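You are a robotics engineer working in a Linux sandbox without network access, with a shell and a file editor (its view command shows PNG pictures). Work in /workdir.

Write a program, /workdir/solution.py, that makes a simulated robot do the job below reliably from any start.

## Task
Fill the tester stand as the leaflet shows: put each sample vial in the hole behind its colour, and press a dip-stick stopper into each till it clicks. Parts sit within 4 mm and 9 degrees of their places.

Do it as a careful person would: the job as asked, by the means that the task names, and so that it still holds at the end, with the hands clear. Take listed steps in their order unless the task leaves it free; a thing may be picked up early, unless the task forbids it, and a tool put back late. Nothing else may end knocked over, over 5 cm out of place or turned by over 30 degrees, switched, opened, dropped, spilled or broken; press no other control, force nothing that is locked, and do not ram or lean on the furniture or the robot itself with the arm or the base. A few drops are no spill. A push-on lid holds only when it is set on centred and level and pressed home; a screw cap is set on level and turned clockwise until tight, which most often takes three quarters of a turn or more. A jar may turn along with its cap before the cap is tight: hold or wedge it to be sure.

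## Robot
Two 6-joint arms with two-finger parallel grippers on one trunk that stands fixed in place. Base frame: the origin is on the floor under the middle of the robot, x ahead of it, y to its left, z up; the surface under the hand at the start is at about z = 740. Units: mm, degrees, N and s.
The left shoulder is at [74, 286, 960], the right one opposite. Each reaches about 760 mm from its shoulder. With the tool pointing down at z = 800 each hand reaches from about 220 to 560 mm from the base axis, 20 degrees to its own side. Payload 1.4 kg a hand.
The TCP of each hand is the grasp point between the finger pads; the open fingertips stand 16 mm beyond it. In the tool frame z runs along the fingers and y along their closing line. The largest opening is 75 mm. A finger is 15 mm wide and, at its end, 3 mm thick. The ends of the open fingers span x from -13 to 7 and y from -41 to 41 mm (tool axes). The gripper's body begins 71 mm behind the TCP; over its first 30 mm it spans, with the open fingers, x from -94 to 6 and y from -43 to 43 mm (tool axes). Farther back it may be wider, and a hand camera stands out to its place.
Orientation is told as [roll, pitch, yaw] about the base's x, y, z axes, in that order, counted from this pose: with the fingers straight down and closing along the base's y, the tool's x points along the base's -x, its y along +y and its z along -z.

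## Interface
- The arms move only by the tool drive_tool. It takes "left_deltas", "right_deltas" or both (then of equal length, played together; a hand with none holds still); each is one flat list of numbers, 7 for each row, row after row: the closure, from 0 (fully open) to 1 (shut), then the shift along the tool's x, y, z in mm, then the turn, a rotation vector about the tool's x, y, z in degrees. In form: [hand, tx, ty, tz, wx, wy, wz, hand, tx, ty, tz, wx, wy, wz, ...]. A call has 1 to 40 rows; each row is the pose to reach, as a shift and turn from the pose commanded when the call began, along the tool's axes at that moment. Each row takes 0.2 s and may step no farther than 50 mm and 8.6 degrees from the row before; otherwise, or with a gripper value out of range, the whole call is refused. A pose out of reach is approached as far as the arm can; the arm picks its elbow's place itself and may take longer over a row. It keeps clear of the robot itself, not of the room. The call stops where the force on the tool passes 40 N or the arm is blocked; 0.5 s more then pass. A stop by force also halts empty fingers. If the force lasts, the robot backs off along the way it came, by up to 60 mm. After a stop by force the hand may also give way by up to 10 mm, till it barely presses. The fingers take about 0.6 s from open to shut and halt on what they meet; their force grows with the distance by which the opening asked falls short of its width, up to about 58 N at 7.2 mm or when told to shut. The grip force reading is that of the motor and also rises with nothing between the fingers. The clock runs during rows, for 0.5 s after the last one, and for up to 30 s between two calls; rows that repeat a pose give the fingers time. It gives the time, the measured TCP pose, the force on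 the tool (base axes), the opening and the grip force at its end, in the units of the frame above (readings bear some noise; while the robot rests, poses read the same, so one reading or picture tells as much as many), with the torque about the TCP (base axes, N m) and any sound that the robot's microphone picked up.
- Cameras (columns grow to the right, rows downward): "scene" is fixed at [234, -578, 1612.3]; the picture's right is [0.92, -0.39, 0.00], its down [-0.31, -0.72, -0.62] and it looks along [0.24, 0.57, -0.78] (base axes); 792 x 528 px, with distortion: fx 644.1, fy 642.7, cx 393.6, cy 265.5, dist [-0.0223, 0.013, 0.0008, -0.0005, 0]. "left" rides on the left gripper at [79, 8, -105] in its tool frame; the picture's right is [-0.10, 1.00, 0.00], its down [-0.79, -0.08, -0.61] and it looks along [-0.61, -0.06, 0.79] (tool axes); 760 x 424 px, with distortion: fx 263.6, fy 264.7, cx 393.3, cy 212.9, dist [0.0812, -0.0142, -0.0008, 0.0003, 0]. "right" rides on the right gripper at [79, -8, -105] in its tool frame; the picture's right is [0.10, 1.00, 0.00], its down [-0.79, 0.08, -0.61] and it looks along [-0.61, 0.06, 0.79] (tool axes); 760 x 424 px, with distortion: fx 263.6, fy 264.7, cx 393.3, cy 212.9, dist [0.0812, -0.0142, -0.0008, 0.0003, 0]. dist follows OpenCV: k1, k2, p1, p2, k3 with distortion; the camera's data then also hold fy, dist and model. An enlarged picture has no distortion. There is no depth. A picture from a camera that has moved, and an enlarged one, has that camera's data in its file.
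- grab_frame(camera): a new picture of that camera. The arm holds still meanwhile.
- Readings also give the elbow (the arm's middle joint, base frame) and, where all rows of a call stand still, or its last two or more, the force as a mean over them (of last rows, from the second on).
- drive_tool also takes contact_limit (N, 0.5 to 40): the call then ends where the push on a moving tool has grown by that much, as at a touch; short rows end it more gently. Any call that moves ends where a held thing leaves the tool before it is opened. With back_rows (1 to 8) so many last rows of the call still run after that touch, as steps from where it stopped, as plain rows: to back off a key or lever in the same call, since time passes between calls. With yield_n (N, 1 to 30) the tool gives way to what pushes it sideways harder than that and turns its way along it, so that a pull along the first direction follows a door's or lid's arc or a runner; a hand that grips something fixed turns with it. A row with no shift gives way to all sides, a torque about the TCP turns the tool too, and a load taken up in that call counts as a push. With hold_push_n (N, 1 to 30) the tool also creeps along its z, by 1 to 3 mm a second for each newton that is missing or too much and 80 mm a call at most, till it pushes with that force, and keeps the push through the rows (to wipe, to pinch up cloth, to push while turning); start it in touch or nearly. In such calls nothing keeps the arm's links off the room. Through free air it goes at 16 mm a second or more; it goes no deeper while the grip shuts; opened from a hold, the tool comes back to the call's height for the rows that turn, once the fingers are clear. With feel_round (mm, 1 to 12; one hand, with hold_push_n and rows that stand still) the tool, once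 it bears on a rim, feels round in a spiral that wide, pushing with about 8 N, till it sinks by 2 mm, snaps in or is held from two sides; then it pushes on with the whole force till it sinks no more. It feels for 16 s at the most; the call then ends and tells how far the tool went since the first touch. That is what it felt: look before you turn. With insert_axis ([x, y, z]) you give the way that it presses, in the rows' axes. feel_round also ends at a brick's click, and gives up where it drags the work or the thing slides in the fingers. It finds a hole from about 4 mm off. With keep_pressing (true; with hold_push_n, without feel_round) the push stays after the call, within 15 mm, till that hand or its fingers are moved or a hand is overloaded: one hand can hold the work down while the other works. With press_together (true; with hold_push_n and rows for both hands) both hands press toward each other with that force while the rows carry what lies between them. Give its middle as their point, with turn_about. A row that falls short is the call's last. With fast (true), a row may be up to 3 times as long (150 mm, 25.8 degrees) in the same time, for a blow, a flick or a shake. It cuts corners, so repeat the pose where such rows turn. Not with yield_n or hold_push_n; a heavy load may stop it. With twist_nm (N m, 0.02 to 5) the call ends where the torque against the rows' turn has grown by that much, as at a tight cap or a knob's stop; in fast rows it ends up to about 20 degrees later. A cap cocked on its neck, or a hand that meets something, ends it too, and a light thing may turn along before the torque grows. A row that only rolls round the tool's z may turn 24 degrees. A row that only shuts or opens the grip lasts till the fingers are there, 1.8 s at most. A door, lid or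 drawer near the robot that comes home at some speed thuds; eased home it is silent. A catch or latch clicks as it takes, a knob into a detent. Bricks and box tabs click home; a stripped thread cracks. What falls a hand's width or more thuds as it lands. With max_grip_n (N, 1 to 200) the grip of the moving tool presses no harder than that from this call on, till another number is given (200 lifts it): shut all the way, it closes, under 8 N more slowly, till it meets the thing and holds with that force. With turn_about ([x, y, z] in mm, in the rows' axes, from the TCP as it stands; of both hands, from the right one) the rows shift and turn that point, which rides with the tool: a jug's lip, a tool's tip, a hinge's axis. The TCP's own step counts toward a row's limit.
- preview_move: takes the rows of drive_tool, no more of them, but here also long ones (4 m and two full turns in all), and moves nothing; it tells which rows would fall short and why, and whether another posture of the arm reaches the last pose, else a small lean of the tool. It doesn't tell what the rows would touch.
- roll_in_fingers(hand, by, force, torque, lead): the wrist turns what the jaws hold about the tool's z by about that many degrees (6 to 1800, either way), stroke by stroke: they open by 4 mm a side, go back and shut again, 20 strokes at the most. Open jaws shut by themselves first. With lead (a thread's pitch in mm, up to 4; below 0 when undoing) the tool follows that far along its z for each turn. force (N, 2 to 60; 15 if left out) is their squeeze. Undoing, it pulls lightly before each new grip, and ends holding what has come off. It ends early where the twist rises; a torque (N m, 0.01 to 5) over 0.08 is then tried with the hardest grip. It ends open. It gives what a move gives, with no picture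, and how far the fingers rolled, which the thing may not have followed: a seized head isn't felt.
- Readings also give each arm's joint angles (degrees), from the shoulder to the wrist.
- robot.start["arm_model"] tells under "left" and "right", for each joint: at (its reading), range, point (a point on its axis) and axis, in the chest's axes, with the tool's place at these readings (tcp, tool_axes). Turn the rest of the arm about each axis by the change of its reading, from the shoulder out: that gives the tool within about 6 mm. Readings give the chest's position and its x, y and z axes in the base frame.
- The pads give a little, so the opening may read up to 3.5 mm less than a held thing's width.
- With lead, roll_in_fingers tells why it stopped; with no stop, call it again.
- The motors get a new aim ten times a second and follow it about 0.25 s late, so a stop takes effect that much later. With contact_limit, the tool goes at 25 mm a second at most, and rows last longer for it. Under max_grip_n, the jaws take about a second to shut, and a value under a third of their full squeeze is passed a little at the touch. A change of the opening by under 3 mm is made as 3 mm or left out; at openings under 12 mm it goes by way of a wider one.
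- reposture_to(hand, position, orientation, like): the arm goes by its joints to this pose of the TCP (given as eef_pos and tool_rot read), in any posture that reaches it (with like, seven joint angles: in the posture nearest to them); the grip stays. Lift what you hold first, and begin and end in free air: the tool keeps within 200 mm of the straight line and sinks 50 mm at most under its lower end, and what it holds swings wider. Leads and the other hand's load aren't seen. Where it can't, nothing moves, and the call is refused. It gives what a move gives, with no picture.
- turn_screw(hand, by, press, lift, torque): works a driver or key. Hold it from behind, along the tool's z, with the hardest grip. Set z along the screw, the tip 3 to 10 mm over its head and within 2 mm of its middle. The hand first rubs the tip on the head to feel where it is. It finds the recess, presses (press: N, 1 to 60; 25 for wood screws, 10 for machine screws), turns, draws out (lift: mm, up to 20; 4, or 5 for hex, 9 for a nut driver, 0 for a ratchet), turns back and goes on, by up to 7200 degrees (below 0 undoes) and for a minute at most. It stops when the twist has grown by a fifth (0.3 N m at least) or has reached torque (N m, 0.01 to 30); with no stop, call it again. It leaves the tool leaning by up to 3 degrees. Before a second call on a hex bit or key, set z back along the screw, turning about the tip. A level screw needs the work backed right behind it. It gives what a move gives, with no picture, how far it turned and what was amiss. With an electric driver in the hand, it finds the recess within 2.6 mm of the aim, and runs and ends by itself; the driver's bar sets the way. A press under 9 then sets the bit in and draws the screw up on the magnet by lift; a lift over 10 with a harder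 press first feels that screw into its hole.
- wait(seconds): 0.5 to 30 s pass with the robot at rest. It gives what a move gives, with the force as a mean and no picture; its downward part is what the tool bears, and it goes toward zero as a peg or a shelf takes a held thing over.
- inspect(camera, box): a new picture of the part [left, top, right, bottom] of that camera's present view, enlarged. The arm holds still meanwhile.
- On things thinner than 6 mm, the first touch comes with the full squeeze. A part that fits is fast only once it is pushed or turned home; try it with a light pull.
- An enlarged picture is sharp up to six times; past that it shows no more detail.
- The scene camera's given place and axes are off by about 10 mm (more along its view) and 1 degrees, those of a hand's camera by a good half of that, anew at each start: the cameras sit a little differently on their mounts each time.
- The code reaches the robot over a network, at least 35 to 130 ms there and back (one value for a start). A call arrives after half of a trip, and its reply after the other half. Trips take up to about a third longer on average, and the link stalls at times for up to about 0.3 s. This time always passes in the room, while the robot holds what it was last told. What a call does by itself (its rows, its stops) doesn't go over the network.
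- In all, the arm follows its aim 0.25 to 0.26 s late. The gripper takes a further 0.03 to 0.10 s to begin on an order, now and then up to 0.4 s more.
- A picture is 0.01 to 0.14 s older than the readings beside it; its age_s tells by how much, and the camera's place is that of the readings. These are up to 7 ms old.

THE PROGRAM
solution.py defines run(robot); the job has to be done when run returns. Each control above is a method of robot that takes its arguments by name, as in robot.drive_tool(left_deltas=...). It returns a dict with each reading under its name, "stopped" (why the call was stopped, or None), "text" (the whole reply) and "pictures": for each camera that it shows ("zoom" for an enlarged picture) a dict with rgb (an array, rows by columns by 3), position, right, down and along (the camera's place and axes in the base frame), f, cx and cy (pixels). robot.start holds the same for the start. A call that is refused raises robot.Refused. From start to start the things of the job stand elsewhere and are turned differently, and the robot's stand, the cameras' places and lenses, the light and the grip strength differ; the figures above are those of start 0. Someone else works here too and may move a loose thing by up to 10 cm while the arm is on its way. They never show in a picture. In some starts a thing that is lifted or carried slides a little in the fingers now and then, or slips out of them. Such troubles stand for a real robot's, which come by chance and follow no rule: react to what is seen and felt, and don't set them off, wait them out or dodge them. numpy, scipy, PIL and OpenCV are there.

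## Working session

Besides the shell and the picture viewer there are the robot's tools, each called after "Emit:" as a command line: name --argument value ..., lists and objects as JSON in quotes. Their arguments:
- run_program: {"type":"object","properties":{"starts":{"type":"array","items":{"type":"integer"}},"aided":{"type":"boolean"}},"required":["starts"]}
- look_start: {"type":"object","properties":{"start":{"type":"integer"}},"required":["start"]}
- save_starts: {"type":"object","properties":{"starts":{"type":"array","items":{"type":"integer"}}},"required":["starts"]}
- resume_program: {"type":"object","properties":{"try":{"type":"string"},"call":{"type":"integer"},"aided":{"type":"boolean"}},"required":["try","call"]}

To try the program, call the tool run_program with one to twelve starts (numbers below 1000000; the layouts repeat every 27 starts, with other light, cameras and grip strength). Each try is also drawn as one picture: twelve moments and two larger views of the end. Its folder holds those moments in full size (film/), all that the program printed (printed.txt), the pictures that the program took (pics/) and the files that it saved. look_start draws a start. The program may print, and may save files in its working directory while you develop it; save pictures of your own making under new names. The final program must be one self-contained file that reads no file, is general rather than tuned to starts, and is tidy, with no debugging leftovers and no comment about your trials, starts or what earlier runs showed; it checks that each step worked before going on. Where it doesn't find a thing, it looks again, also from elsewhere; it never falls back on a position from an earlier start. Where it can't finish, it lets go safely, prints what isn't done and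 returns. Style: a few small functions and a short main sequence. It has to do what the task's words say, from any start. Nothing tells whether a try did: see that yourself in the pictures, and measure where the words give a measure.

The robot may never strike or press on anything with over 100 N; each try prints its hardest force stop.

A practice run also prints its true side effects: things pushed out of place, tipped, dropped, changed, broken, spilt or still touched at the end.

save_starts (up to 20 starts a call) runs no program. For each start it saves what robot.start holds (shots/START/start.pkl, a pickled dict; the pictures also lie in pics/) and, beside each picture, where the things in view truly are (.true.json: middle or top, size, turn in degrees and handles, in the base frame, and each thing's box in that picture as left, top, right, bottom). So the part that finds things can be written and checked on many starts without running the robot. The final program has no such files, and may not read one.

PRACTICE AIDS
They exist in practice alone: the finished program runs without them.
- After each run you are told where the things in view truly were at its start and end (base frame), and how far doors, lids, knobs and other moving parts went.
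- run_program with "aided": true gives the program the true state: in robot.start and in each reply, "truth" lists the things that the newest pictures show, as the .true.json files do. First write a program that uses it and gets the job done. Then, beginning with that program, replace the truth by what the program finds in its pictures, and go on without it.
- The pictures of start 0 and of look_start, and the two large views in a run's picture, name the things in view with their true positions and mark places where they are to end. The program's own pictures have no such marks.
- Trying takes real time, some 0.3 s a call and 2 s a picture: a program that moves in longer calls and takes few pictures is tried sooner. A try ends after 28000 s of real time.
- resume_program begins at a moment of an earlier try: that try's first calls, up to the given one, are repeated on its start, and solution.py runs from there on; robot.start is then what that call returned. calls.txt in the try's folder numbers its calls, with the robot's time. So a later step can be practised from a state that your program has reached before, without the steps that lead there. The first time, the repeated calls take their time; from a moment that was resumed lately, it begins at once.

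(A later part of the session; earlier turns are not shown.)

Emit:
run_program --starts '[20,47,74]' --aided true

```text
start 20: the program ran to its end; ended at 40 s after 34 calls; force stops 0; side effects: none; picture: runs/022_start20/film.png
truly, at the start (base frame, mm): marble tester stand middle [530.0, 13.0, 753.0], turned -109.0 degrees; pink sample vial middle [398.0, 152.0, 768.0], turned -62.0 degrees; green sample vial middle [382.0, 100.0, 768.0], turned -62.0 degrees; yellow sample vial middle [380.0, 185.0, 768.0], turned -62.0 degrees; purple sample vial middle [346.0, 167.0, 768.0], turned -62.0 degrees; orange sample vial middle [416.0, 118.0, 768.0], turned -62.0 degrees; blue sample vial middle [364.0, 134.0, 768.0], turned -62.0 degrees; dip-stick stopper middle [530.0, -158.0, 772.0], turned -77.0 degrees; dip-stick stopper middle [538.0, -195.0, 772.0], turned -77.0 degrees; dip-stick stopper middle [534.0, -256.0, 772.0], turned 33.0 degrees; dip-stick stopper middle [567.0, -149.0, 772.0], turned -77.0 degrees; dip-stick stopper middle [576.0, -186.0, 772.0], turned -77.0 degrees; dip-stick stopper middle [584.0, -224.0, 772.0], turned -77.0 degrees; vial block middle [381.0, 143.0, 748.0], turned -62.0 degrees; yellow roll-on bottle middle [445.0, -460.0, 773.0], turned -90.0 degrees; purple roll-on bottle middle [445.0, -404.0, 773.0], turned -90.0 degrees
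truly, at the end (base frame, mm): marble tester stand middle [530.0, 13.0, 753.0], turned -109.0 degrees; pink sample vial middle [398.0, 152.0, 768.0], turned -62.0 degrees; green sample vial middle [382.0, 100.0, 768.0], turned -62.0 degrees; yellow sample vial middle [380.0, 185.0, 768.0], turned -62.0 degrees; purple sample vial middle [346.0, 167.0, 768.0], turned -62.0 degrees; orange sample vial middle [416.0, 118.0, 768.0], turned -62.0 degrees; blue sample vial middle [364.0, 134.0, 768.0], turned -62.0 degrees; dip-stick stopper middle [530.0, -158.0, 772.0], turned -77.0 degrees; dip-stick stopper middle [538.0, -195.0, 772.0], turned -77.0 degrees; dip-stick stopper middle [568.0, -254.0, 747.0], turned 108.0 degrees; dip-stick stopper middle [567.0, -149.0, 772.0], turned -77.0 degrees; dip-stick stopper middle [576.0, -186.0, 772.0], turned -77.0 degrees; dip-stick stopper middle [584.0, -224.0, 772.0], turned -77.0 degrees; stopper block middle [557.0, -191.0, 763.0], turned -77.0 degrees; red roll-on bottle middle [505.0, -348.0, 773.0], turned -90.0 degrees; blue roll-on bottle middle [445.0, -348.0, 773.0], turned -90.0 degrees
CRASH Trouble('the part is not in the fingers')

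start 47: the program ran to its end; ended at 36 s after 30 calls; force stops 0; side effects: none; picture: runs/022_start47/film.png
truly, at the start (base frame, mm): marble tester stand middle [530.0, 13.0, 753.0], turned -109.0 degrees; pink sample vial middle [398.0, 152.0, 768.0], turned -62.0 degrees; green sample vial middle [382.0, 100.0, 768.0], turned -62.0 degrees; yellow sample vial middle [380.0, 185.0, 768.0], turned -62.0 degrees; purple sample vial middle [346.0, 167.0, 768.0], turned -62.0 degrees; orange sample vial middle [416.0, 118.0, 768.0], turned -62.0 degrees; blue sample vial middle [364.0, 134.0, 768.0], turned -62.0 degrees; dip-stick stopper middle [530.0, -158.0, 772.0], turned -77.0 degrees; dip-stick stopper middle [538.0, -195.0, 772.0], turned -77.0 degrees; dip-stick stopper middle [534.0, -256.0, 772.0], turned 33.0 degrees; dip-stick stopper middle [567.0, -149.0, 772.0], turned -77.0 degrees; dip-stick stopper middle [576.0, -186.0, 772.0], turned -77.0 degrees; dip-stick stopper middle [584.0, -224.0, 772.0], turned -77.0 degrees; yellow roll-on bottle middle [445.0, -460.0, 773.0], turned -90.0 degrees; purple roll-on bottle middle [445.0, -404.0, 773.0], turned -90.0 degrees; green roll-on bottle middle [505.0, -460.0, 773.0], turned -90.0 degrees
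truly, at the end (base frame, mm): marble tester stand middle [530.0, 13.0, 753.0], turned -109.0 degrees; pink sample vial middle [398.0, 152.0, 768.0], turned -62.0 degrees; green sample vial middle [382.0, 100.0, 768.0], turned -62.0 degrees; yellow sample vial middle [380.0, 185.0, 768.0], turned -62.0 degrees; purple sample vial middle [346.0, 167.0, 768.0], turned -62.0 degrees; orange sample vial middle [416.0, 118.0, 768.0], turned -62.0 degrees; blue sample vial middle [364.0, 134.0, 768.0], turned -62.0 degrees; dip-stick stopper middle [530.0, -158.0, 772.0], turned -77.0 degrees; dip-stick stopper middle [538.0, -195.0, 772.0], turned -77.0 degrees; dip-stick stopper middle [438.0, -287.0, 747.0], turned 105.0 degrees; dip-stick stopper middle [567.0, -149.0, 772.0], turned -77.0 degrees; dip-stick stopper middle [576.0, -186.0, 772.0], turned -77.0 degrees; dip-stick stopper middle [584.0, -224.0, 772.0], turned -77.0 degrees; stopper block middle [557.0, -191.0, 763.0], turned -77.0 degrees; red roll-on bottle middle [505.0, -348.0, 773.0], turned -90.0 degrees; blue roll-on bottle middle [445.0, -348.0, 773.0], turned -90.0 degrees
CRASH Trouble('the part is not in the fingers')

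start 74: the program ran to its end; ended at 37 s after 30 calls; force stops 0; side effects: none; picture: runs/022_start74/film.png
truly, at the start (base frame, mm): marble tester stand middle [530.0, 13.0, 753.0], turned -109.0 degrees; pink sample vial middle [398.0, 152.0, 768.0], turned -62.0 degrees; green sample vial middle [382.0, 100.0, 768.0], turned -62.0 degrees; yellow sample vial middle [380.0, 185.0, 768.0], turned -62.0 degrees; purple sample vial middle [346.0, 167.0, 768.0], turned -62.0 degrees; orange sample vial middle [416.0, 118.0, 768.0], turned -62.0 degrees; blue sample vial middle [364.0, 134.0, 768.0], turned -62.0 degrees; dip-stick stopper middle [530.0, -158.0, 772.0], turned -77.0 degrees; dip-stick stopper middle [538.0, -195.0, 772.0], turned -77.0 degrees; dip-stick stopper middle [534.0, -256.0, 772.0], turned 33.0 degrees; dip-stick stopper middle [567.0, -149.0, 772.0], turned -77.0 degrees; dip-stick stopper middle [576.0, -186.0, 772.0], turned -77.0 degrees; dip-stick stopper middle [584.0, -224.0, 772.0], turned -77.0 degrees; vial block middle [381.0, 143.0, 748.0], turned -62.0 degrees; yellow roll-on bottle middle [445.0, -460.0, 773.0], turned -90.0 degrees; purple roll-on bottle middle [445.0, -404.0, 773.0], turned -90.0 degrees
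truly, at the end (base frame, mm): marble tester stand middle [530.0, 13.0, 753.0], turned -109.0 degrees; pink sample vial middle [398.0, 152.0, 768.0], turned -62.0 degrees; green sample vial middle [382.0, 100.0, 768.0], turned -62.0 degrees; yellow sample vial middle [380.0, 185.0, 768.0], turned -62.0 degrees; purple sample vial middle [346.0, 167.0, 768.0], turned -62.0 degrees; orange sample vial middle [416.0, 118.0, 768.0], turned -62.0 degrees; blue sample vial middle [364.0, 134.0, 768.0], turned -62.0 degrees; dip-stick stopper middle [530.0, -158.0, 772.0], turned -77.0 degrees; dip-stick stopper middle [538.0, -195.0, 772.0], turned -77.0 degrees; dip-stick stopper middle [567.0, -257.0, 747.0], turned -73.0 degrees; dip-stick stopper middle [567.0, -149.0, 772.0], turned -77.0 degrees; dip-stick stopper middle [576.0, -186.0, 772.0], turned -77.0 degrees; dip-stick stopper middle [584.0, -224.0, 772.0], turned -77.0 degrees; stopper block middle [557.0, -191.0, 763.0], turned -77.0 degrees; red roll-on bottle middle [505.0, -348.0, 773.0], turned -90.0 degrees; blue roll-on bottle middle [445.0, -348.0, 773.0], turned -90.0 degrees
CRASH Trouble('the part is not in the fingers')
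```

```bash
cd /workdir && for s in 20 47 74; do echo == $s; grep -vE " fit |LYING| find |lens|leaning" runs/022_start$s/log.txt | head -11 | tail -8| sed 's/np.float64//g; s/array//g' | cut -c1-150; grep -E "CRASH" runs/022_start$s/log.txt; grep LYING runs/022_start$s/log.txt | sed -E "s/.*'name': //; s/'size.*'yaw'//; s/'foot.*//" | sort | uniq -c; done
```

```text
== 20
[27]     miss 8 [ 1.8 -0.5  1.2] [-0.5 -0.8 -1.2]
[29]     miss 0 [ 1.4 -0.7  2.4] [-0.8 -0.7 -1.8]
[31]     miss 0 [ 1.4 -0.7  2.1] [-1.1 -0.5 -2.3]
[33]     miss 0 [-0.4 -1.   0.5] [-0.8 -0.1 -2.1]
[34] grasp [ 7.2  0.5 22.6] [-2.7 -0.5  6.4]
[34] EVENT CRASH Trouble('the part is not in the fingers')
[34] Traceback (most recent call last):
  File "solution.py", line 1068, in run
[34] EVENT CRASH Trouble('the part is not in the fingers')
== 47
[27]     miss 8 [1.9 0.4 3. ] [-0.4 -0.8 -2.3]
[29]     miss 0 [ 0.2 -0.3  1.9] [-0.5 -0.7 -2.5]
[30] grasp [ 7.5  0.9 22. ] [-2.2 -0.9  6.1]
[30] EVENT CRASH Trouble('the part is not in the fingers')
[30] Traceback (most recent call last):
  File "solution.py", line 1068, in run
    try: _run(_Spy(robot))
         ~~~~^^^^^^^^^^^^^
[30] EVENT CRASH Trouble('the part is not in the fingers')
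== 74
[27]     miss 8 [1.5 0.7 1.7] [-0.6 -0.7 -1.8]
[29]     miss 0 [0.7 0.5 1. ] [-0.7 -0.9 -1.9]
[30] grasp [ 7.9  0.7 22.8] [-2.2 -0.7  7. ]
[30] EVENT CRASH Trouble('the part is not in the fingers')
[30] Traceback (most recent call last):
  File "solution.py", line 1068, in run
    try: _run(_Spy(robot))
         ~~~~^^^^^^^^^^^^^
[30] EVENT CRASH Trouble('the part is not in the fingers')
```

```bash
cd /workdir && wc -l src/*.py && cat src/a_base.py && cat src/b_vision.py
```

```text
  101 src/a_base.py
  409 src/b_vision.py
  173 src/c_arm.py
  330 src/d_main.py
   40 src/dbg.py
 1053 total
"""Fill the tester stand: each vial behind its colour, then a stopper pressed into each.

Poses are 4 x 4 matrices in mm. The hand cameras measure the stand, the blocks and the
held part against their known shapes, and every move is made relative to that.
"""
from functools import cached_property

import cv2
import numpy as np
from numpy.linalg import inv, norm
from scipy.ndimage import gaussian_filter1d
from scipy.optimize import least_squares, linear_sum_assignment
from scipy.spatial.transform import Rotation

TABLE = 740.0
COLOURS = ("pink", "green", "yellow", "purple", "orange", "blue")
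PAINT = {
    "pink": (220, 112, 155), "green": (45, 145, 78), "yellow": (228, 200, 45),
    "purple": (128, 72, 165), "orange": (240, 125, 42), "blue": (48, 110, 195),
    "wood": (175, 135, 85), "marble": (135, 162, 140), "grey": (170, 170, 170),
    "white": (225, 225, 225), "dark": (12, 12, 12),
}
# hue, spread of the hue, least and most saturation
SHADES = {
    "pink": (336, 16, 0.3, 1), "green": (140, 22, 0.42, 1), "yellow": (51, 9, 0.55, 1),
    "purple": (276, 20, 0.3, 1), "orange": (23, 9, 0.66, 1), "blue": (214, 16, 0.42, 1),
    "wood": (33, 11, 0.3, 0.72), "marble": (135, 40, 0.08, 0.38),
}
RADIUS = 7.0                      # of a vial and of a stopper's head
VIAL_LENGTH = 46.0
BAND = (21.4, 38.5)               # a vial's coloured band, above its foot
HEAD = 11.0                       # height of a stopper's head
STEM = 38.0                       # plug and dip stick below the head
TIP = np.array([6.3, 0.0, 15.7])  # lowest corner of the leaning fingers, tool frame
STIFFNESS = [8e4] * 4 + [1e4] * 3  # of the joints, N mm per radian
WRIST = np.array([-44.0, 0.0, -240.0])
MOST_LEAN = 44.0                  # beyond it the hand's camera comes too low
CLEAR = 878.0                     # fingertip height at which a held part passes over everything
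AJAR = 30.0                       # opening that fits round one part and between its neighbours
DOWN = np.diag([-1.0, 1.0, -1.0])
AXES = np.eye(3)
UP = AXES[2]


class Trouble(Exception):
    """A step did not work."""


# ---------------------------------------------------------------- geometry

def frame(place=(0, 0, 0), axes=AXES):
    pose = np.eye(4)
    pose[:3, :3], pose[:3, 3] = axes, place
    return pose


def turn(degrees):
    return cv2.Rodrigues(np.radians(np.asarray(degrees, float)))[0]


def turn_of(axes):
    return Rotation.from_matrix(axes).as_rotvec(degrees=True)


def turn_about(point, degrees):
    axes = turn(degrees)
    return frame(point - axes @ point, axes)


def apply(pose, points):
    return np.asarray(points, float) @ pose[:3, :3].T + pose[:3, 3]


def raised(pose, height):
    return frame(UP * height) @ pose


def heading(vector):
    return np.degrees(np.arctan2(vector[1], vector[0]))


def righting(pose):
    """The turn that sets a pose's z axis upright."""
    axis = np.cross(pose[:3, 2], UP)
    return axis / (norm(axis) + 1e-9) * np.degrees(np.arccos(np.clip(pose[2, 2], -1, 1)))


def lattice(*ticks):
    return np.stack(np.meshgrid(*ticks), -1).reshape(-1, len(ticks))


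def gap(start, end):
    """The shift (mm) and the turn (degrees) from one pose to another."""
    return norm(end[:3, 3] - start[:3, 3]), norm(turn_of(end[:3, :3] @ start[:3, :3].T))


def between(start, end, share):
    axes = turn(share * turn_of(end[:3, :3] @ start[:3, :3].T)) @ start[:3, :3]
    return frame(start[:3, 3] + share * (end[:3, 3] - start[:3, 3]), axes)


# ---------------------------------------------------------------- pictures

def camera_pose(picture):
    axes = np.c_[picture["right"], picture["down"], picture["along"]]
    return frame(picture["position"], Rotation.from_matrix(axes).as_matrix())


def colour_cast(picture):
    """The tint that the camera gives to the grey table."""
    pixels = picture["rgb"][20:150, 150:600].reshape(-1, 3) + 1.0
    low, high = pixels.min(1), pixels.max(1)
    pixels = pixels[(low > 50) & (high < 250) & (low > 0.7 * high)]
    return np.median(pixels / pixels.mean(1, keepdims=True), 0) if len(pixels) else np.ones(3)


def sample(image, pixels):
    pixels = np.asarray(pixels, np.float32)
    if pixels.ndim == 2:
        return sample(image, pixels[None])[0]
    return cv2.remap(image, pixels, None, cv2.INTER_LINEAR)


def doubled(x, y):
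    """A direction at twice its angle, so that opposite ones become alike."""
    return np.stack([x * x - y * y, 2 * x * y], -1)


class View:
    """A picture, the camera's pose, and which pixels the fingers leave free."""

    def __init__(self, picture, cast, camera, hand, opening):
        self.rgb = (picture["rgb"] / cast).astype(np.float32)
        self.camera, self.hand = camera, hand
        self.focus = np.array([picture["f"], picture.get("fy", picture["f"])])
        self.centre = np.array([picture["cx"], picture["cy"]])
        self.distortion = picture.get("dist", np.zeros(5))
        self.free = np.zeros(self.rgb.shape[:2], np.float32)
        self.free[4:-4, 4:-4] = 1
        finger = np.array([[8, -1, 17], [-6, -1, 17], [8, 4, 17], [8, 30, -71], [-90, -1, -71]])
        for side in (-1, 1):
            self.hide(apply(hand, (finger + [0, opening / 2, 0]) * [1, side, 1]))
        self.masks = {}
        self.hsv = cv2.split(cv2.cvtColor(cv2.GaussianBlur(self.rgb, (0, 0), 0.8), cv2.COLOR_RGB2HSV))

    def project(self, points):
        local = apply(inv(self.camera), points)
        x, y = np.moveaxis(local[..., :2] / np.maximum(local[..., 2:], 1), -1, 0)
        k1, k2, p1, p2 = self.distortion[:4]
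        r2 = np.minimum(x * x + y * y, 4)
        gain = 1 + k1 * r2 + k2 * r2 * r2
        bent = [x * gain + 2 * p1 * x * y + p2 * (r2 + 2 * x * x),
                y * gain + p1 * (r2 + 2 * y * y) + 2 * p2 * x * y]
        return np.stack(bent, -1) * self.focus + self.centre

    def hide(self, corners):
        cv2.fillConvexPoly(self.free, cv2.convexHull(self.project(corners).astype(np.int32)), 0)

    def eye(self, pose):
        """The camera's place in a thing's own frame."""
        return apply(inv(pose), self.camera[:3, 3])

    @cached_property
    def grain(self):
        """At each pixel, the doubled direction across the edge that runs there."""
        light = np.log(cv2.GaussianBlur(self.rgb, (0, 0), 0.9) + 20)
        slopes = doubled(*np.gradient(light, axis=(1, 0))).mean(2)
        slopes = cv2.GaussianBlur(slopes, (0, 0), 1.2)
        return slopes / (norm(slopes, axis=2, keepdims=True) + 0.012 ** 2) * self.free[..., None]

    def mask(self, shade):
        if shade not in self.masks:
            hue, saturation, value = self.hsv
            bright = np.percentile(value[::4, ::4], 80)
            if shade == "dark":
                mask = value < 0.25 * bright
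            elif shade == "white":
                mask = (saturation < 0.25) & (value > 0.35 * bright)
            elif shade == "band":
                mask = np.max([self.mask(colour) for colour in COLOURS], 0)
            else:
                middle, spread, least, most = SHADES[shade]
                mask = ((abs((hue - middle + 180) % 360 - 180) < spread) & (saturation > least)
                        & (saturation <= most) & (value > 0.15 * bright))
            self.masks[shade] = mask * self.free
        return self.masks[shade]


# ---------------------------------------------------------------- edges and their fit
# An edge point is a row of: place, tangent, outward direction, expected change of tint.

def tint(rgb):
    rgb = np.asarray(rgb, float) + 6
    total = rgb.sum(-1, keepdims=True)
    return np.concatenate([rgb / total, np.log(total)], -1)


def contrast(inner, outer):
    step = tint(PAINT[inner]) - tint(PAINT[outer])
    step *= [0, 0, 0, 1] if "dark" in (inner, outer) else [1, 1, 1, 0]
    return step / (step @ step)


def line(start, end, outward, change, spacing=3.0):
    way = np.subtract(end, start, dtype=float)
    length = norm(way)
    steps = np.linspace(0.6 * spacing, length - 0.6 * spacing, max(2, int(length / spacing)))
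    return [np.concatenate([start + way * s / length, way / length, outward, change]) for s in steps]


def arc(centre, radius, towards, rise, change, count=10):
    """The part of a level circle on the side given; rise 0 points outward, +-1 up or down."""
    edges = []
    for angle in np.radians(heading(towards) + np.linspace(-65, 65, count)):
        out = np.array([np.cos(angle), np.sin(angle), 0])
        edges.append(np.concatenate([centre + radius * out, [-out[1], out[0], 0],
                                     UP * rise if rise else out, change]))
    return edges


def flanks(foot, radius, height, eye, change):
    """Both sides of an upright cylinder's outline."""
    sight = (eye - foot)[:2]
    edges = []
    for side in (-1, 1):
        angle = np.radians(heading(sight)) + side * np.arccos(min(1, radius / norm(sight)))
        out = np.array([np.cos(angle), np.sin(angle), 0])
        edges += line(foot + radius * out, foot + radius * out + UP * height, out, change, 1.3)
    return edges


def box_outline(size, eye, change):
    half = np.array(size) / 2
    sight = eye - UP * half[2]
    edges = []
    for k, i, j in ((0, 1, 2), (1, 2, 0), (2, 0, 1)):
        for a, b in ((-1, -1), (-1, 1), (1, -1), (1, 1)):
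            if (a * sight[i] > half[i]) != (b * sight[j] > half[j]):
                out = a * AXES[i] + b * AXES[j]
                middle = UP * half[2] + out * half
                edges += line(middle - half * AXES[k], middle + half * AXES[k], out, change)
    return edges


def band_edges(foot, eye, colour):
    low, high = foot + UP * BAND[0], foot + UP * BAND[1]
    change = contrast(colour, "grey")
    return (flanks(low, RADIUS + 0.2, BAND[1] - BAND[0], eye, change)
            + arc(low, RADIUS + 0.2, eye - foot, -1, change) + arc(high, RADIUS + 0.2, eye - foot, 1, change))


def head_edges(foot, eye):
    change = contrast("white", "wood")
    return (flanks(foot, RADIUS, HEAD, eye, change) + arc(foot, RADIUS, eye - foot, -1, change)
            + arc(foot + UP * HEAD, RADIUS, foot - eye, 1, change))


def unhidden(edges, eye, posts):
    """The edge points that none of the upright parts, given by their tops, hides."""
    edges = np.array(edges)
    sight = eye - edges[:, :3]
    flat = (sight[:, :2] ** 2).sum(1)
    keep = np.ones(len(edges), bool)
    for top in posts:
        away = top[:2] - edges[:, :2]
        share = (away * sight[:, :2]).sum(1) / flat
        miss = norm(away - share[:, None] * sight[:, :2], axis=1)
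        entry = share - np.sqrt(np.maximum((RADIUS + 1) ** 2 - miss ** 2, 0) / flat)
        keep &= ~((miss < RADIUS + 1) & (entry > 0) & (edges[:, 2] + entry * sight[:, 2] < top[2] + 1))
    return edges[keep]


def outline(view, pose, edges):
    """For each edge point: its place, its pixel and its outward normal in the picture."""
    points = apply(pose, edges[:, :3])
    pixels = view.project(points)
    along, outward = (view.project(points + 0.1 * edges[:, k:k + 3] @ pose[:3, :3].T) - pixels for k in (3, 6))
    along /= norm(along, axis=1, keepdims=True) + 1e-9
    normal = along[:, ::-1] * [1, -1]
    return points, pixels, normal * np.sign((outward * normal).sum(1))[:, None]


def sweep(view, pose, model, shifts):
    """For each of many shifts of a small model: how well edges of any colour run along its own."""
    _, pixels, normal = outline(view, pose, np.array(model(view.eye(pose))))
    moves = view.project(pose[:3, 3] + shifts) - view.project(pose[:3, 3])
    return (sample(view.grain, pixels + moves[:, None]) * doubled(*normal.T)).sum(2).mean(1)


def find_edges(view, pose, edges, span):
    """For each edge point: its place, its normal in the picture and the way to the real edge."""
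    points, pixels, normal = outline(view, pose, edges)
    steps = np.arange(-int(2 * span) - 10, int(2 * span) + 11) / 2
    across = pixels[:, None] + normal[:, None] * steps[:, None]
    profile = np.mean([sample(view.rgb, across + normal[:, None, ::-1] * [k, -k]) for k in range(-2, 3)], 0)
    rows = np.arange(len(edges))

    def fall(values):
        return -8 * gaussian_filter1d(values.sum(2), 2, axis=1, order=1, mode="nearest")

    # The tint, which shading leaves alone, picks the edge; the plain colours then place it.
    drop = fall(tint(profile) * edges[:, None, 9:])
    peak = (drop >= np.roll(drop, 1, 1)) & (drop > np.roll(drop, -1, 1)) & (drop > 0.22)
    peak &= (abs(steps) <= span) & (sample(view.free, across) > 0.5)
    best = np.where(peak, np.minimum(drop, 1) * np.exp(-0.5 * (steps / span) ** 2), -abs(steps)).argmax(1)
    found = peak[rows, best]
    drop = fall(profile * (profile[rows, best - 5] - profile[rows, best + 5])[:, None])
    best = np.where(abs(steps - steps[best, None]) <= 1.5, drop, -np.inf).argmax(1)
    a, b, c = (drop[rows, best + k] for k in (-1, 0, 1))
    offset = steps[best] + np.clip(0.25 * (a - c) / np.minimum(a - 2 * b + c, -1e-9), -0.5, 0.5)
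    return points, normal, offset, found


def fit(view, pose, model, leeway, spans=(6, 6, 3, 3, 1.5, 1), axes=AXES):
    """Move a pose till the model's edges lie on the picture's; also gives the share that do.

    leeway: how far it may plausibly shift along (mm) and turn about (degrees) the axes.
    """
    prior, moved = np.diag(1 / np.square(np.array(leeway, float))), np.zeros(6)
    edges = np.array(model(view.eye(pose)))
    for span in spans:
        scale = view.focus[0] / np.median(norm(edges[:, :3] - view.eye(pose), axis=1))
        span = max(span * scale, 2.5)
        points, normal, offset, found = find_edges(view, pose, edges, span)
        if found.sum() < 10:
            return pose, 0.0
        pixels, pivot = view.project(points), points[found].mean(0)
        ways = list(axes.T) + [np.radians(np.cross(axis, points - pivot)) for axis in axes.T]
        slope = np.stack([100 * ((view.project(points + way / 100) - pixels) * normal).sum(1) for way in ways], 1)
        step = np.zeros(6)
        for noise in np.maximum(span * np.array([1, 0.7, 0.5, 0.35, 0.25, 0.25]), 0.6):
            weight = found / (1 + ((offset - slope @ step) / noise) ** 2) ** 2 / min(noise, 2) ** 2
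            weight *= min(1, 40 / found.sum())
            step = np.linalg.solve(slope.T @ (slope * weight[:, None]) + prior,
                                   slope.T @ (weight * offset) - prior @ moved)
        moved += step
        pose = frame(axes @ step[:3]) @ turn_about(pivot, axes @ step[3:]) @ pose
    close = found & (abs(offset - slope @ step) < max(1.2, 0.6 * scale))
    return pose, close.sum() / max((sample(view.free, pixels) > 0.5).sum(), min(60, 0.5 * len(edges)))


def search(view, marks, middle, reach, count=5, cell=3.0):
    """The poses on the table where most marks (x, y, z, shade, weight) meet their shade."""
    pad, size = int(130 / cell), 2 * int(reach / cell) + 1
    ticks = (np.arange(size + 2 * pad) - pad - size // 2) * cell
    grid = np.dstack([*np.meshgrid(ticks, ticks, indexing="ij"), np.zeros((len(ticks),) * 2)]) + middle
    pixels = {z: view.project(grid + UP * z) for z in {mark[2] for mark in marks}}
    maps = {(z, shade): cv2.GaussianBlur(sample(view.mask(shade), pixels[z]), (0, 0), 0.8)
            for z, shade in {mark[2:4] for mark in marks}}
    turns = [turn(UP * yaw) for yaw in range(0, 360, 5)]
    scores = np.zeros((len(turns), size, size), np.float32)
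    for score, axes in zip(scores, turns):
        cells = np.round(np.array([mark[:2] for mark in marks]) @ axes[:2, :2].T / cell).astype(int) + pad
        for (i, j), mark in zip(cells, marks):
            score += mark[4] * maps[mark[2:4]][i:i + size, j:j + size]
    best, poses = scores.max(0), []
    for _ in range(count):
        i, j = np.unravel_index(best.argmax(), best.shape)
        poses.append(frame(grid[i + pad, j + pad], turns[scores[:, i, j].argmax()]))
        best[max(0, i - 12):i + 13, max(0, j - 12):j + 13] = -np.inf
    return poses


# ---------------------------------------------------------------- the things on the table

def ring(radius, height):
    return [turn(UP * angle) @ [radius, 0, height] for angle in range(0, 360, 30)]


class Vial:
    """A vial in the fingers; heights count from its foot."""
    name, shade = "vial", "band"
    top, middle, grasp, end, seat = VIAL_LENGTH, 32.0, 34.0, 0.0, 0.0
    steps = ((56, 9), (35, 4), (26, 2))    # heights over the seat, and the miss allowed at each
    hull = ring(RADIUS + 0.5, 0) + ring(RADIUS + 0.5, VIAL_LENGTH)
    doubt = 1.0

    def __init__(self, colour, pose, view):
        self.colour, self.pose, self.bias = colour, pose, np.eye(4)
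        self.bias = inv(self.measure(view)) @ pose

    def measure(self, view):
        """Its pose in the hand, from its coloured band."""
        fits = [fit(view, view.hand @ self.pose @ inv(self.bias) @ frame(-UP * slide),
                    lambda eye: band_edges(np.zeros(3), eye, self.colour),
                    (4, 2, 4, 1, 6, 1), (3, 3, 1.5, 1, 0.5), view.hand[:3, :3]) for slide in (0, 6, 12, -6)]
        pose, quality = max(fits, key=lambda found: min(found[1], 0.9))
        return inv(view.hand) @ pose @ self.bias if quality > 0.6 else self.pose


class Stopper:
    """A stopper in the fingers; heights count from the underside of its head."""
    name, shade = "stopper", "white"
    top, middle, grasp, end, seat = HEAD, 6.0, 1.5, -STEM, VIAL_LENGTH
    steps = ((59, 9), (46, 2), (28, 4), (13, 1.5))
    hull = ring(RADIUS + 0.5, -3) + ring(RADIUS + 0.5, HEAD) + ring(1, -STEM)
    doubt = 2.5

    def __init__(self, colour, pose, view):
        self.pose = pose

    def measure(self, view):
        """Its pose in the hand, from the near rim of its head and the end of its stick."""
        def colours(*place):
            return sample(smooth, view.project(apply(pose, np.stack(np.broadcast_arrays(*place), -1))))

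        def step(a, b):
            return norm(gaussian_filter1d(a - b, 1.5, axis=1), axis=2) / np.median(a[:, :50])

        def slipped(roll, tilt, slide):
            return turn_about(UP * self.middle, [roll, tilt, 0]) @ frame(UP * slide)

        pose, smooth = view.hand @ self.pose, cv2.GaussianBlur(view.rgb, (0, 0), 1.2)
        ys, zs = np.arange(-3, 3.1, 0.5), np.arange(HEAD - 8, HEAD + 5, 0.1)[:, None]
        xs = -np.sqrt(RADIUS ** 2 - ys ** 2)
        rim = zs[(colours(xs, ys, zs - 0.7) - colours(xs, ys, zs + 0.7)).sum((1, 2)).argmax(), 0]
        zs = -np.arange(12, 56, 0.25)
        ys = np.array([y + slope * zs for y in np.arange(-1, 1.1, 0.2) for slope in np.arange(-0.08, 0.08, 0.005)])
        sides = np.sqrt(np.prod([step(colours(0, ys + 0.6 * k, zs), colours(0, ys + 1.35 * k, zs))
                                 for k in (-1, 1)], 0))
        stick = np.minimum(sides[:, :80], 0.3).sum(1).argmax()
        core = np.mean([colours(0, ys + k, zs) for k in (-0.3, 0, 0.3)], 0)
        breaks = np.pad(step(core[:, :-4], core[:, 4:])[stick], 2)
        end = 40 + np.cumsum((np.minimum(sides[stick] / 0.09, 2) - 1 - 200 * np.maximum(breaks - 0.1, 0))[42:]).argmax()
        end += breaks[end:end + 8].argmax()
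        seen = view.project(apply(pose, [[-RADIUS, 0, rim + 0.3], [0, ys[stick, end], zs[end]]]))
        marks = [[-RADIUS, 0, HEAD], [-1, 0, -STEM]]
        slip = least_squares(lambda s: (view.project(apply(pose @ slipped(*s), marks)) - seen).ravel(), np.zeros(3))
        return self.pose @ slipped(*slip.x)


class Stand:
    name, size = "tester stand", (216, 64, 26)
    seats = [np.array([34 * (i - 2.5), 10.0, 8.0]) for i in range(6)]

    def __init__(self):
        self.pose = None
        self.filled = set()

    def marks(self):
        marks = []
        for i, (x, y, _) in enumerate(self.seats):
            marks += [(x - 7, -18, 26, COLOURS[i], 1), (x + 7, -18, 26, COLOURS[i], 1),
                      (x + 17, y, 26, "marble", 0.3), (x, 26, 26, "marble", 0.3),
                      (x, y, 34, COLOURS[i], 1) if i in self.filled else (x, y, 26, "dark", 1)]
        return marks

    def edges(self, eye):
        edges = box_outline(self.size, eye, contrast("marble", "grey"))
        for i, seat in enumerate(self.seats):
            label, change = np.array([seat[0], -18, 26]), contrast(COLOURS[i], "marble")
            for out, along in ((9 * AXES[1], 14.5 * AXES[0]), (14.5 * AXES[0], 9 * AXES[1])):
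                for side in (out, -out):
                    edges += line(label + side - along, label + side + along, side, change)
            if i in self.filled:
                edges += band_edges(seat, eye, COLOURS[i])[::2]
            else:
                edges += arc(np.append(seat[:2], 23.8), 7.6, seat - eye, 0, contrast("dark", "marble"))
        return unhidden(edges, eye, [self.seats[i] + UP * VIAL_LENGTH for i in self.filled])


class Block:
    """A wooden block with six holes for vials or for stoppers."""

    def __init__(self, kind, height, seat_height, bore, shades):
        self.kind, self.name, self.size, self.pose = kind, f"{kind.name} block", (110, 72, height), None
        self.seats = [np.array([38.0 * i, 19.0 * j, seat_height]) for j in (-1, 1) for i in (-1, 0, 1)]
        self.holes = [np.append(seat[:2], height) for seat in self.seats]
        self.bore, self.shades, self.parts = bore, list(shades), dict(enumerate(shades))

    def marks(self):
        top = self.size[2]
        marks = [(*(seat + UP * self.kind.middle), self.kind.shade, len(self.shades) / 3) for seat in self.seats]
        marks += [(x, y, z, "wood", 0.5) for x in (-50, -19, 19, 50) for y in (-31, 0, 31) for z in (3, top)]
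        beside = [(x, y) for x in (-50, 0, 50) for y in (-44, 44)] + [(x, y) for x in (-63, 63) for y in (-25, 25)]
        return marks + [(x, y, z, "wood", -0.5) for x, y in beside for z in (3, top)]

    def edges(self, eye):
        def against_wood(edge):
            spot = eye + (edge[:3] - eye) * (self.size[2] - eye[2]) / (edge[2] - eye[2])
            return all(abs(spot[:2]) < np.array(self.size[:2]) / 2 - 1)

        edges = box_outline(self.size, eye, contrast("wood", "grey"))
        for i, hole in enumerate(self.holes):
            if i not in self.parts:
                edges += arc(hole, self.bore, eye - hole, 0, [0, 0, 0, -1], 14)
        for i, shade in self.parts.items():
            if shade == "white":
                edges += filter(against_wood, head_edges(self.seats[i], eye))
            else:
                edges += band_edges(self.seats[i], eye, shade)
        return unhidden(edges, eye, [self.seats[i] + UP * self.kind.top for i in self.parts])

    def take_stock(self, view, pose):
        """Work out which seat each of the remaining parts stands on, if on any."""
        eye = view.eye(pose)
        fronts = [np.array(arc(seat + UP * self.kind.middle, RADIUS, eye - seat, 0, []))[2:-2] for seat in self.seats]

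        def cover(mask, front):
            return sample(mask, view.project(apply(pose, front[:, :3]))).sum() if len(front) else 0

        scores = np.array([[cover(view.mask(shade), front) for shade in self.shades] for front in fronts])
        pairs = dict(zip(*linear_sum_assignment(scores, maximize=True)))
        self.parts = {}
        for i, j in pairs.items():
            in_sight = unhidden(fronts[i], eye, [self.seats[k] + UP * self.kind.top for k in pairs if k != i])
            if scores[i, j] >= 0.3 * (cover(view.free, in_sight) - 2):
                self.parts[int(i)] = self.shades[j]
```

```bash
cd /workdir && cat src/c_arm.py && cat src/dbg.py && cat build.sh
```

```text
# ---------------------------------------------------------------- an arm

class Arm:
    """Moves one hand and looks through its camera, with the readings' errors taken out."""

    def __init__(self, robot, side):
        self.robot, self.side, self.reply = robot, side, robot.start
        self.shoulder = np.add(robot.start["arm_model"][side]["point"][0], robot.start["chest position"])
        self.shoulder[2] = robot.start["chest position"][2]
        self.read = self.read_pose()
        self.aim = self.read.copy()
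        self.closure = 0.0
        self.held, self.clicked = None, False
        self.trim = np.zeros(3)
        picture = robot.start["pictures"][side]
        self.cast = colour_cast(picture)
        self.mount = inv(self.read) @ camera_pose(picture)
        self.lens = self.mount.copy()     # the camera, as measured against the fingertips
        self.slant = np.eye(4)            # the true hand in the frame of the one that is read

    def reading(self, name):
        return np.array(self.reply[f"{self.side}_{name}"], float)

    def read_pose(self):
        axes = Rotation.from_euler("xyz", self.reading("tool_rot"), degrees=True).as_matrix()
        return frame(self.reading("eef_pos"), axes @ DOWN)

    @property
    def pose(self):
        return self.read @ self.slant

    @property
    def tip(self):
        return apply(self.pose, TIP)

    def stretch(self, point):
        return norm((point - self.shoulder)[:2])

    def slack(self, pose):
        """How much farther the arm could stretch with the hand at this pose."""
        wrist = apply(pose @ inv(self.slant), WRIST)
        return 498 - np.hypot(self.stretch(wrist) - 20, wrist[2] - self.shoulder[2])

    def spare(self, *points, lean=MOST_LEAN):
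        """The reach to spare when working over the farthest of some points."""
        return self.slack(self.over(np.append(max(points, key=self.stretch)[:2], 835), lean))

    def lean_for(self, *points):
        """The least lean of the hand with which it can work over all these points."""
        return next((lean for lean in range(25, 48) if self.spare(*points, lean=lean) > 0), 48)

    def facing(self, point):
        """An upright pose at a point, its x axis pointing away from the shoulder."""
        return frame(point, turn(UP * heading(point - self.shoulder)))

    def over(self, point, lean):
        """The hand's pose with the fingertips at a point, leaning away from the shoulder."""
        return self.facing(point) @ frame(axes=turn([0, -lean, 0]) @ DOWN) @ frame(-TIP)

    def drive(self, poses, **options):
        """Send the hand through poses as they are read, a row or more to each."""
        path = []
        for start, end in zip([self.aim] + poses, poses):
            count = 1 + int(max(np.divide(gap(start, end), (45, 8))))
            path += [between(start, end, (k + 1) / count) for k in range(count)]
        while path:
            steps = [inv(self.aim) @ pose for pose in path[:40]]
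            rows = [float(x) for step in steps for x in (self.closure, *step[:3, 3], *turn_of(step[:3, :3]))]
            self.reply = self.robot.drive_tool(**{f"{self.side}_deltas": rows}, **options)
            self.read, self.aim, path = self.read_pose(), path[:40][-1], path[40:]
            self.clicked |= "snap" in str(self.reply.get("heard"))
            if self.reply["stopped"] or "out of reach" in self.reply["text"]:
                self.aim, path = self.read, []

    def move(self, goal, pace=28.0):
        """Go straight to a pose, easing in and out; pace is the mean step of a row in mm."""
        tip = apply(goal, TIP)
        for _ in range(15):
            if self.slack(goal) < -3:
                goal = turn_about(tip, -self.facing(tip)[:3, 1]) @ goal
        goal = frame(self.trim) @ goal @ inv(self.slant)
        way, twist = gap(self.aim, goal)
        count = 1 + int(max(way / pace, twist / 5, np.sqrt(way) / 2))
        shares = [s * s * (3 - 2 * s) for s in np.arange(1, count + 1) / count] + [1]
        self.drive([between(self.aim, goal, share) for share in shares])

    def miss(self, goal, point=TIP):
        """By how much a point that rides with the hand is off its place."""
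        return apply(self.pose, point) - apply(goal, point)

    def ease(self, goal, point=TIP):
        """Go slowly to a pose in free air, and learn what the soft joints fall short by."""
        self.move(goal, 12)
        if self.miss(goal, point)[2] > 7.5:
            raise Trouble("something is in the way")
        self.trim = 0.9 * self.trim - 0.3 * np.clip(self.miss(goal, point), -4, 4)

    def rise(self):
        for height in (CLEAR - 38, CLEAR):
            if self.tip[2] < height - 14:
                self.move(raised(self.pose, height - self.tip[2]), 10)

    def park(self):
        self.rise()
        rest = self.shoulder + [230, self.shoulder[1] / 4, -10]
        if norm(self.tip - rest) > 40:
            self.move(self.over(rest, 5))

    def straining(self, pose, force):
        """The aim at which the soft joints push with a force while the hand is held at a pose."""
        model = self.robot.start["arm_model"][self.side]
        tip, chain, bend = apply(self.read, TIP), frame(self.reply["chest position"]), np.eye(4)
        for point, axis, at, angle, stiffness in zip(model["point"], model["axis"], model["at"],
                                                     self.reading("joint angles"), STIFFNESS):
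            pivot, way = apply(chain, point), chain[:3, :3] @ axis
            bend = bend @ turn_about(pivot, way * np.degrees(way @ np.cross(tip - pivot, force) / stiffness))
            chain = chain @ turn_about(np.array(point), np.multiply(axis, angle - at))
        return pose @ inv(self.read) @ bend @ self.read

    def grip(self, opening, **options):
        self.closure = 1 - opening / 75
        self.drive([self.aim] * 3, **options)

    def look(self, point=None, zoom=1.0):
        """A view of the hand's camera: all of it, or enlarged round a point."""
        if point is None:
            picture = self.robot.grab_frame(camera=self.side)["pictures"][self.side]
        else:
            whole = self.robot.start["pictures"][self.side]
            size = np.array(whole["rgb"].shape[1::-1])
            local = apply(inv(self.pose @ self.lens), point)
            pixel = local[:2] / max(local[2], 1) * whole["f"] + [whole["cx"], whole["cy"]]
            corner = np.clip(pixel - size / zoom / 2, 0, size - size / zoom)
            box = [int(x) for x in (*corner, *(corner + size / zoom))]
            picture = self.robot.inspect(camera=self.side, box=box)["pictures"]["zoom"]
        self.read = camera_pose(picture) @ inv(self.mount)
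        return View(picture, self.cast, self.pose @ self.lens, self.pose, self.reading("width"))

    def look_past(self, point=None, zoom=1.0):
        """A view that leaves out what the held part hides."""
        view = self.look(point, zoom)
        if self.held:
            view.hide(apply(view.hand @ self.held.pose, self.held.hull))
        return view

    def measure_lens(self, views):
        """Find the camera's true place from the open fingertips, which are dark in every view."""
        sight = TIP - self.lens[:3, 3]
        onward = np.cross(AXES[1], sight) / norm(sight[::2])
        ys, steps = np.arange(-65, 65, 0.1), np.arange(-35, 25, 0.1)
        plane = TIP + ys[None, :, None] * AXES[1] + steps[:, None, None] * onward
        greys = [sample(view.hsv[2], view.project(apply(view.hand, plane))) for view in views]
        dark = np.all([(grey < np.mean(np.percentile(grey[grey > 0], [5, 70]))) & (grey > 0) for grey in greys], 0)
        labels = cv2.connectedComponents(cv2.morphologyEx(np.uint8(dark), cv2.MORPH_OPEN, np.ones((9, 9))))[1]
        tips = []
        for half in (ys < 0, ys > 0):
            rows, columns = np.nonzero(labels == 1 + np.bincount(labels[:120, half].ravel(), minlength=2)[1:].argmax())
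            if not len(rows) or not 15 < np.ptp(columns[rows > rows.max() - 15]) < 60:
                return False
            tips.append((ys[columns[rows > rows.max() - 8]].mean(), steps[rows.max()]))
        (y, step), (apart, skew) = np.mean(tips, 0), np.subtract(tips[1], tips[0])
        if abs(skew) > 3 or not 60 < apart < 100:
            return False
        self.lens[:3, 3] = TIP - (sight + y * AXES[1] + step * onward) * (self.reading("width") + 3.2) / apart
        return True

    def level(self, pose, gain=1.0):
        """Learn the hand's slant from a thing that stands level; gives its corrected pose."""
        change = turn_about(self.pose[:3, 3], gain * righting(pose))
        self.slant = inv(self.read) @ change @ self.pose
        return change @ pose



# ---- development logging
import pickle as _pk
np.set_printoptions(precision=1, suppress=True, linewidth=200)
_LOG = []
_HELD = []
_N = [0]
_T = [None]
def note(*a):
    with open('log.txt', 'a') as f: print(f'[{_N[0]}]', *a, file=f)
class _Spy:
    def __init__(s, r): s._r = r; s.start = r.start; s.Refused = r.Refused
    def __getattr__(s, k):
        def f(**kw):
            _N[0] += 1
            r = getattr(s._r, k)(**kw)
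            if r.get('truth'): _T[0] = r['truth']
            _LOG.append((_N[0], k, kw, {a: b for a, b in r.items() if a != 'pictures'}))
            extra = {a: b for a, b in r.items() if k == 'drive_tool' and b and not a.startswith(('left', 'right', 'chest', 'stops', 'stopped in')) and a not in ('text', 'clock', 'truth', 'pictures')}
            if extra: note('   !!', extra)
            return r
        return f
_vi = View.__init__
_VIEWS = {}
def _vinit(self, picture, cast, camera, hand, opening):
    _vi(self, picture, cast, camera, hand, opening)
    self.n = _N[0]
    _VIEWS[_N[0]] = ({k: v for k, v in picture.items() if k != 'rgb'}, cast, camera, hand, opening)
View.__init__ = _vinit
_run = run
def run(robot):
    try: _run(_Spy(robot))
    except Exception as e:
        import traceback
        note('EVENT CRASH', repr(e)); note(traceback.format_exc()); print('CRASH', repr(e)[:80])
    finally: _pk.dump(_HELD, open('held.pkl', 'wb')); _pk.dump((_LOG, _VIEWS), open('log.pkl', 'wb'))
def truth(key, near=None):
    T = [t for t in (_T[0] or []) if key in t['name']]
    if near is not None: T = sorted(T, key=lambda t: norm(np.array(t['centre']) - near))[:1]
    return [(t['centre'], t['tilt']) for t in T]
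#!/bin/bash
cd /workdir && cat src/a_base.py src/b_vision.py src/c_arm.py src/d_main.py $1 src/dbg.py > solution.py && python3 tmp/chk.py
```

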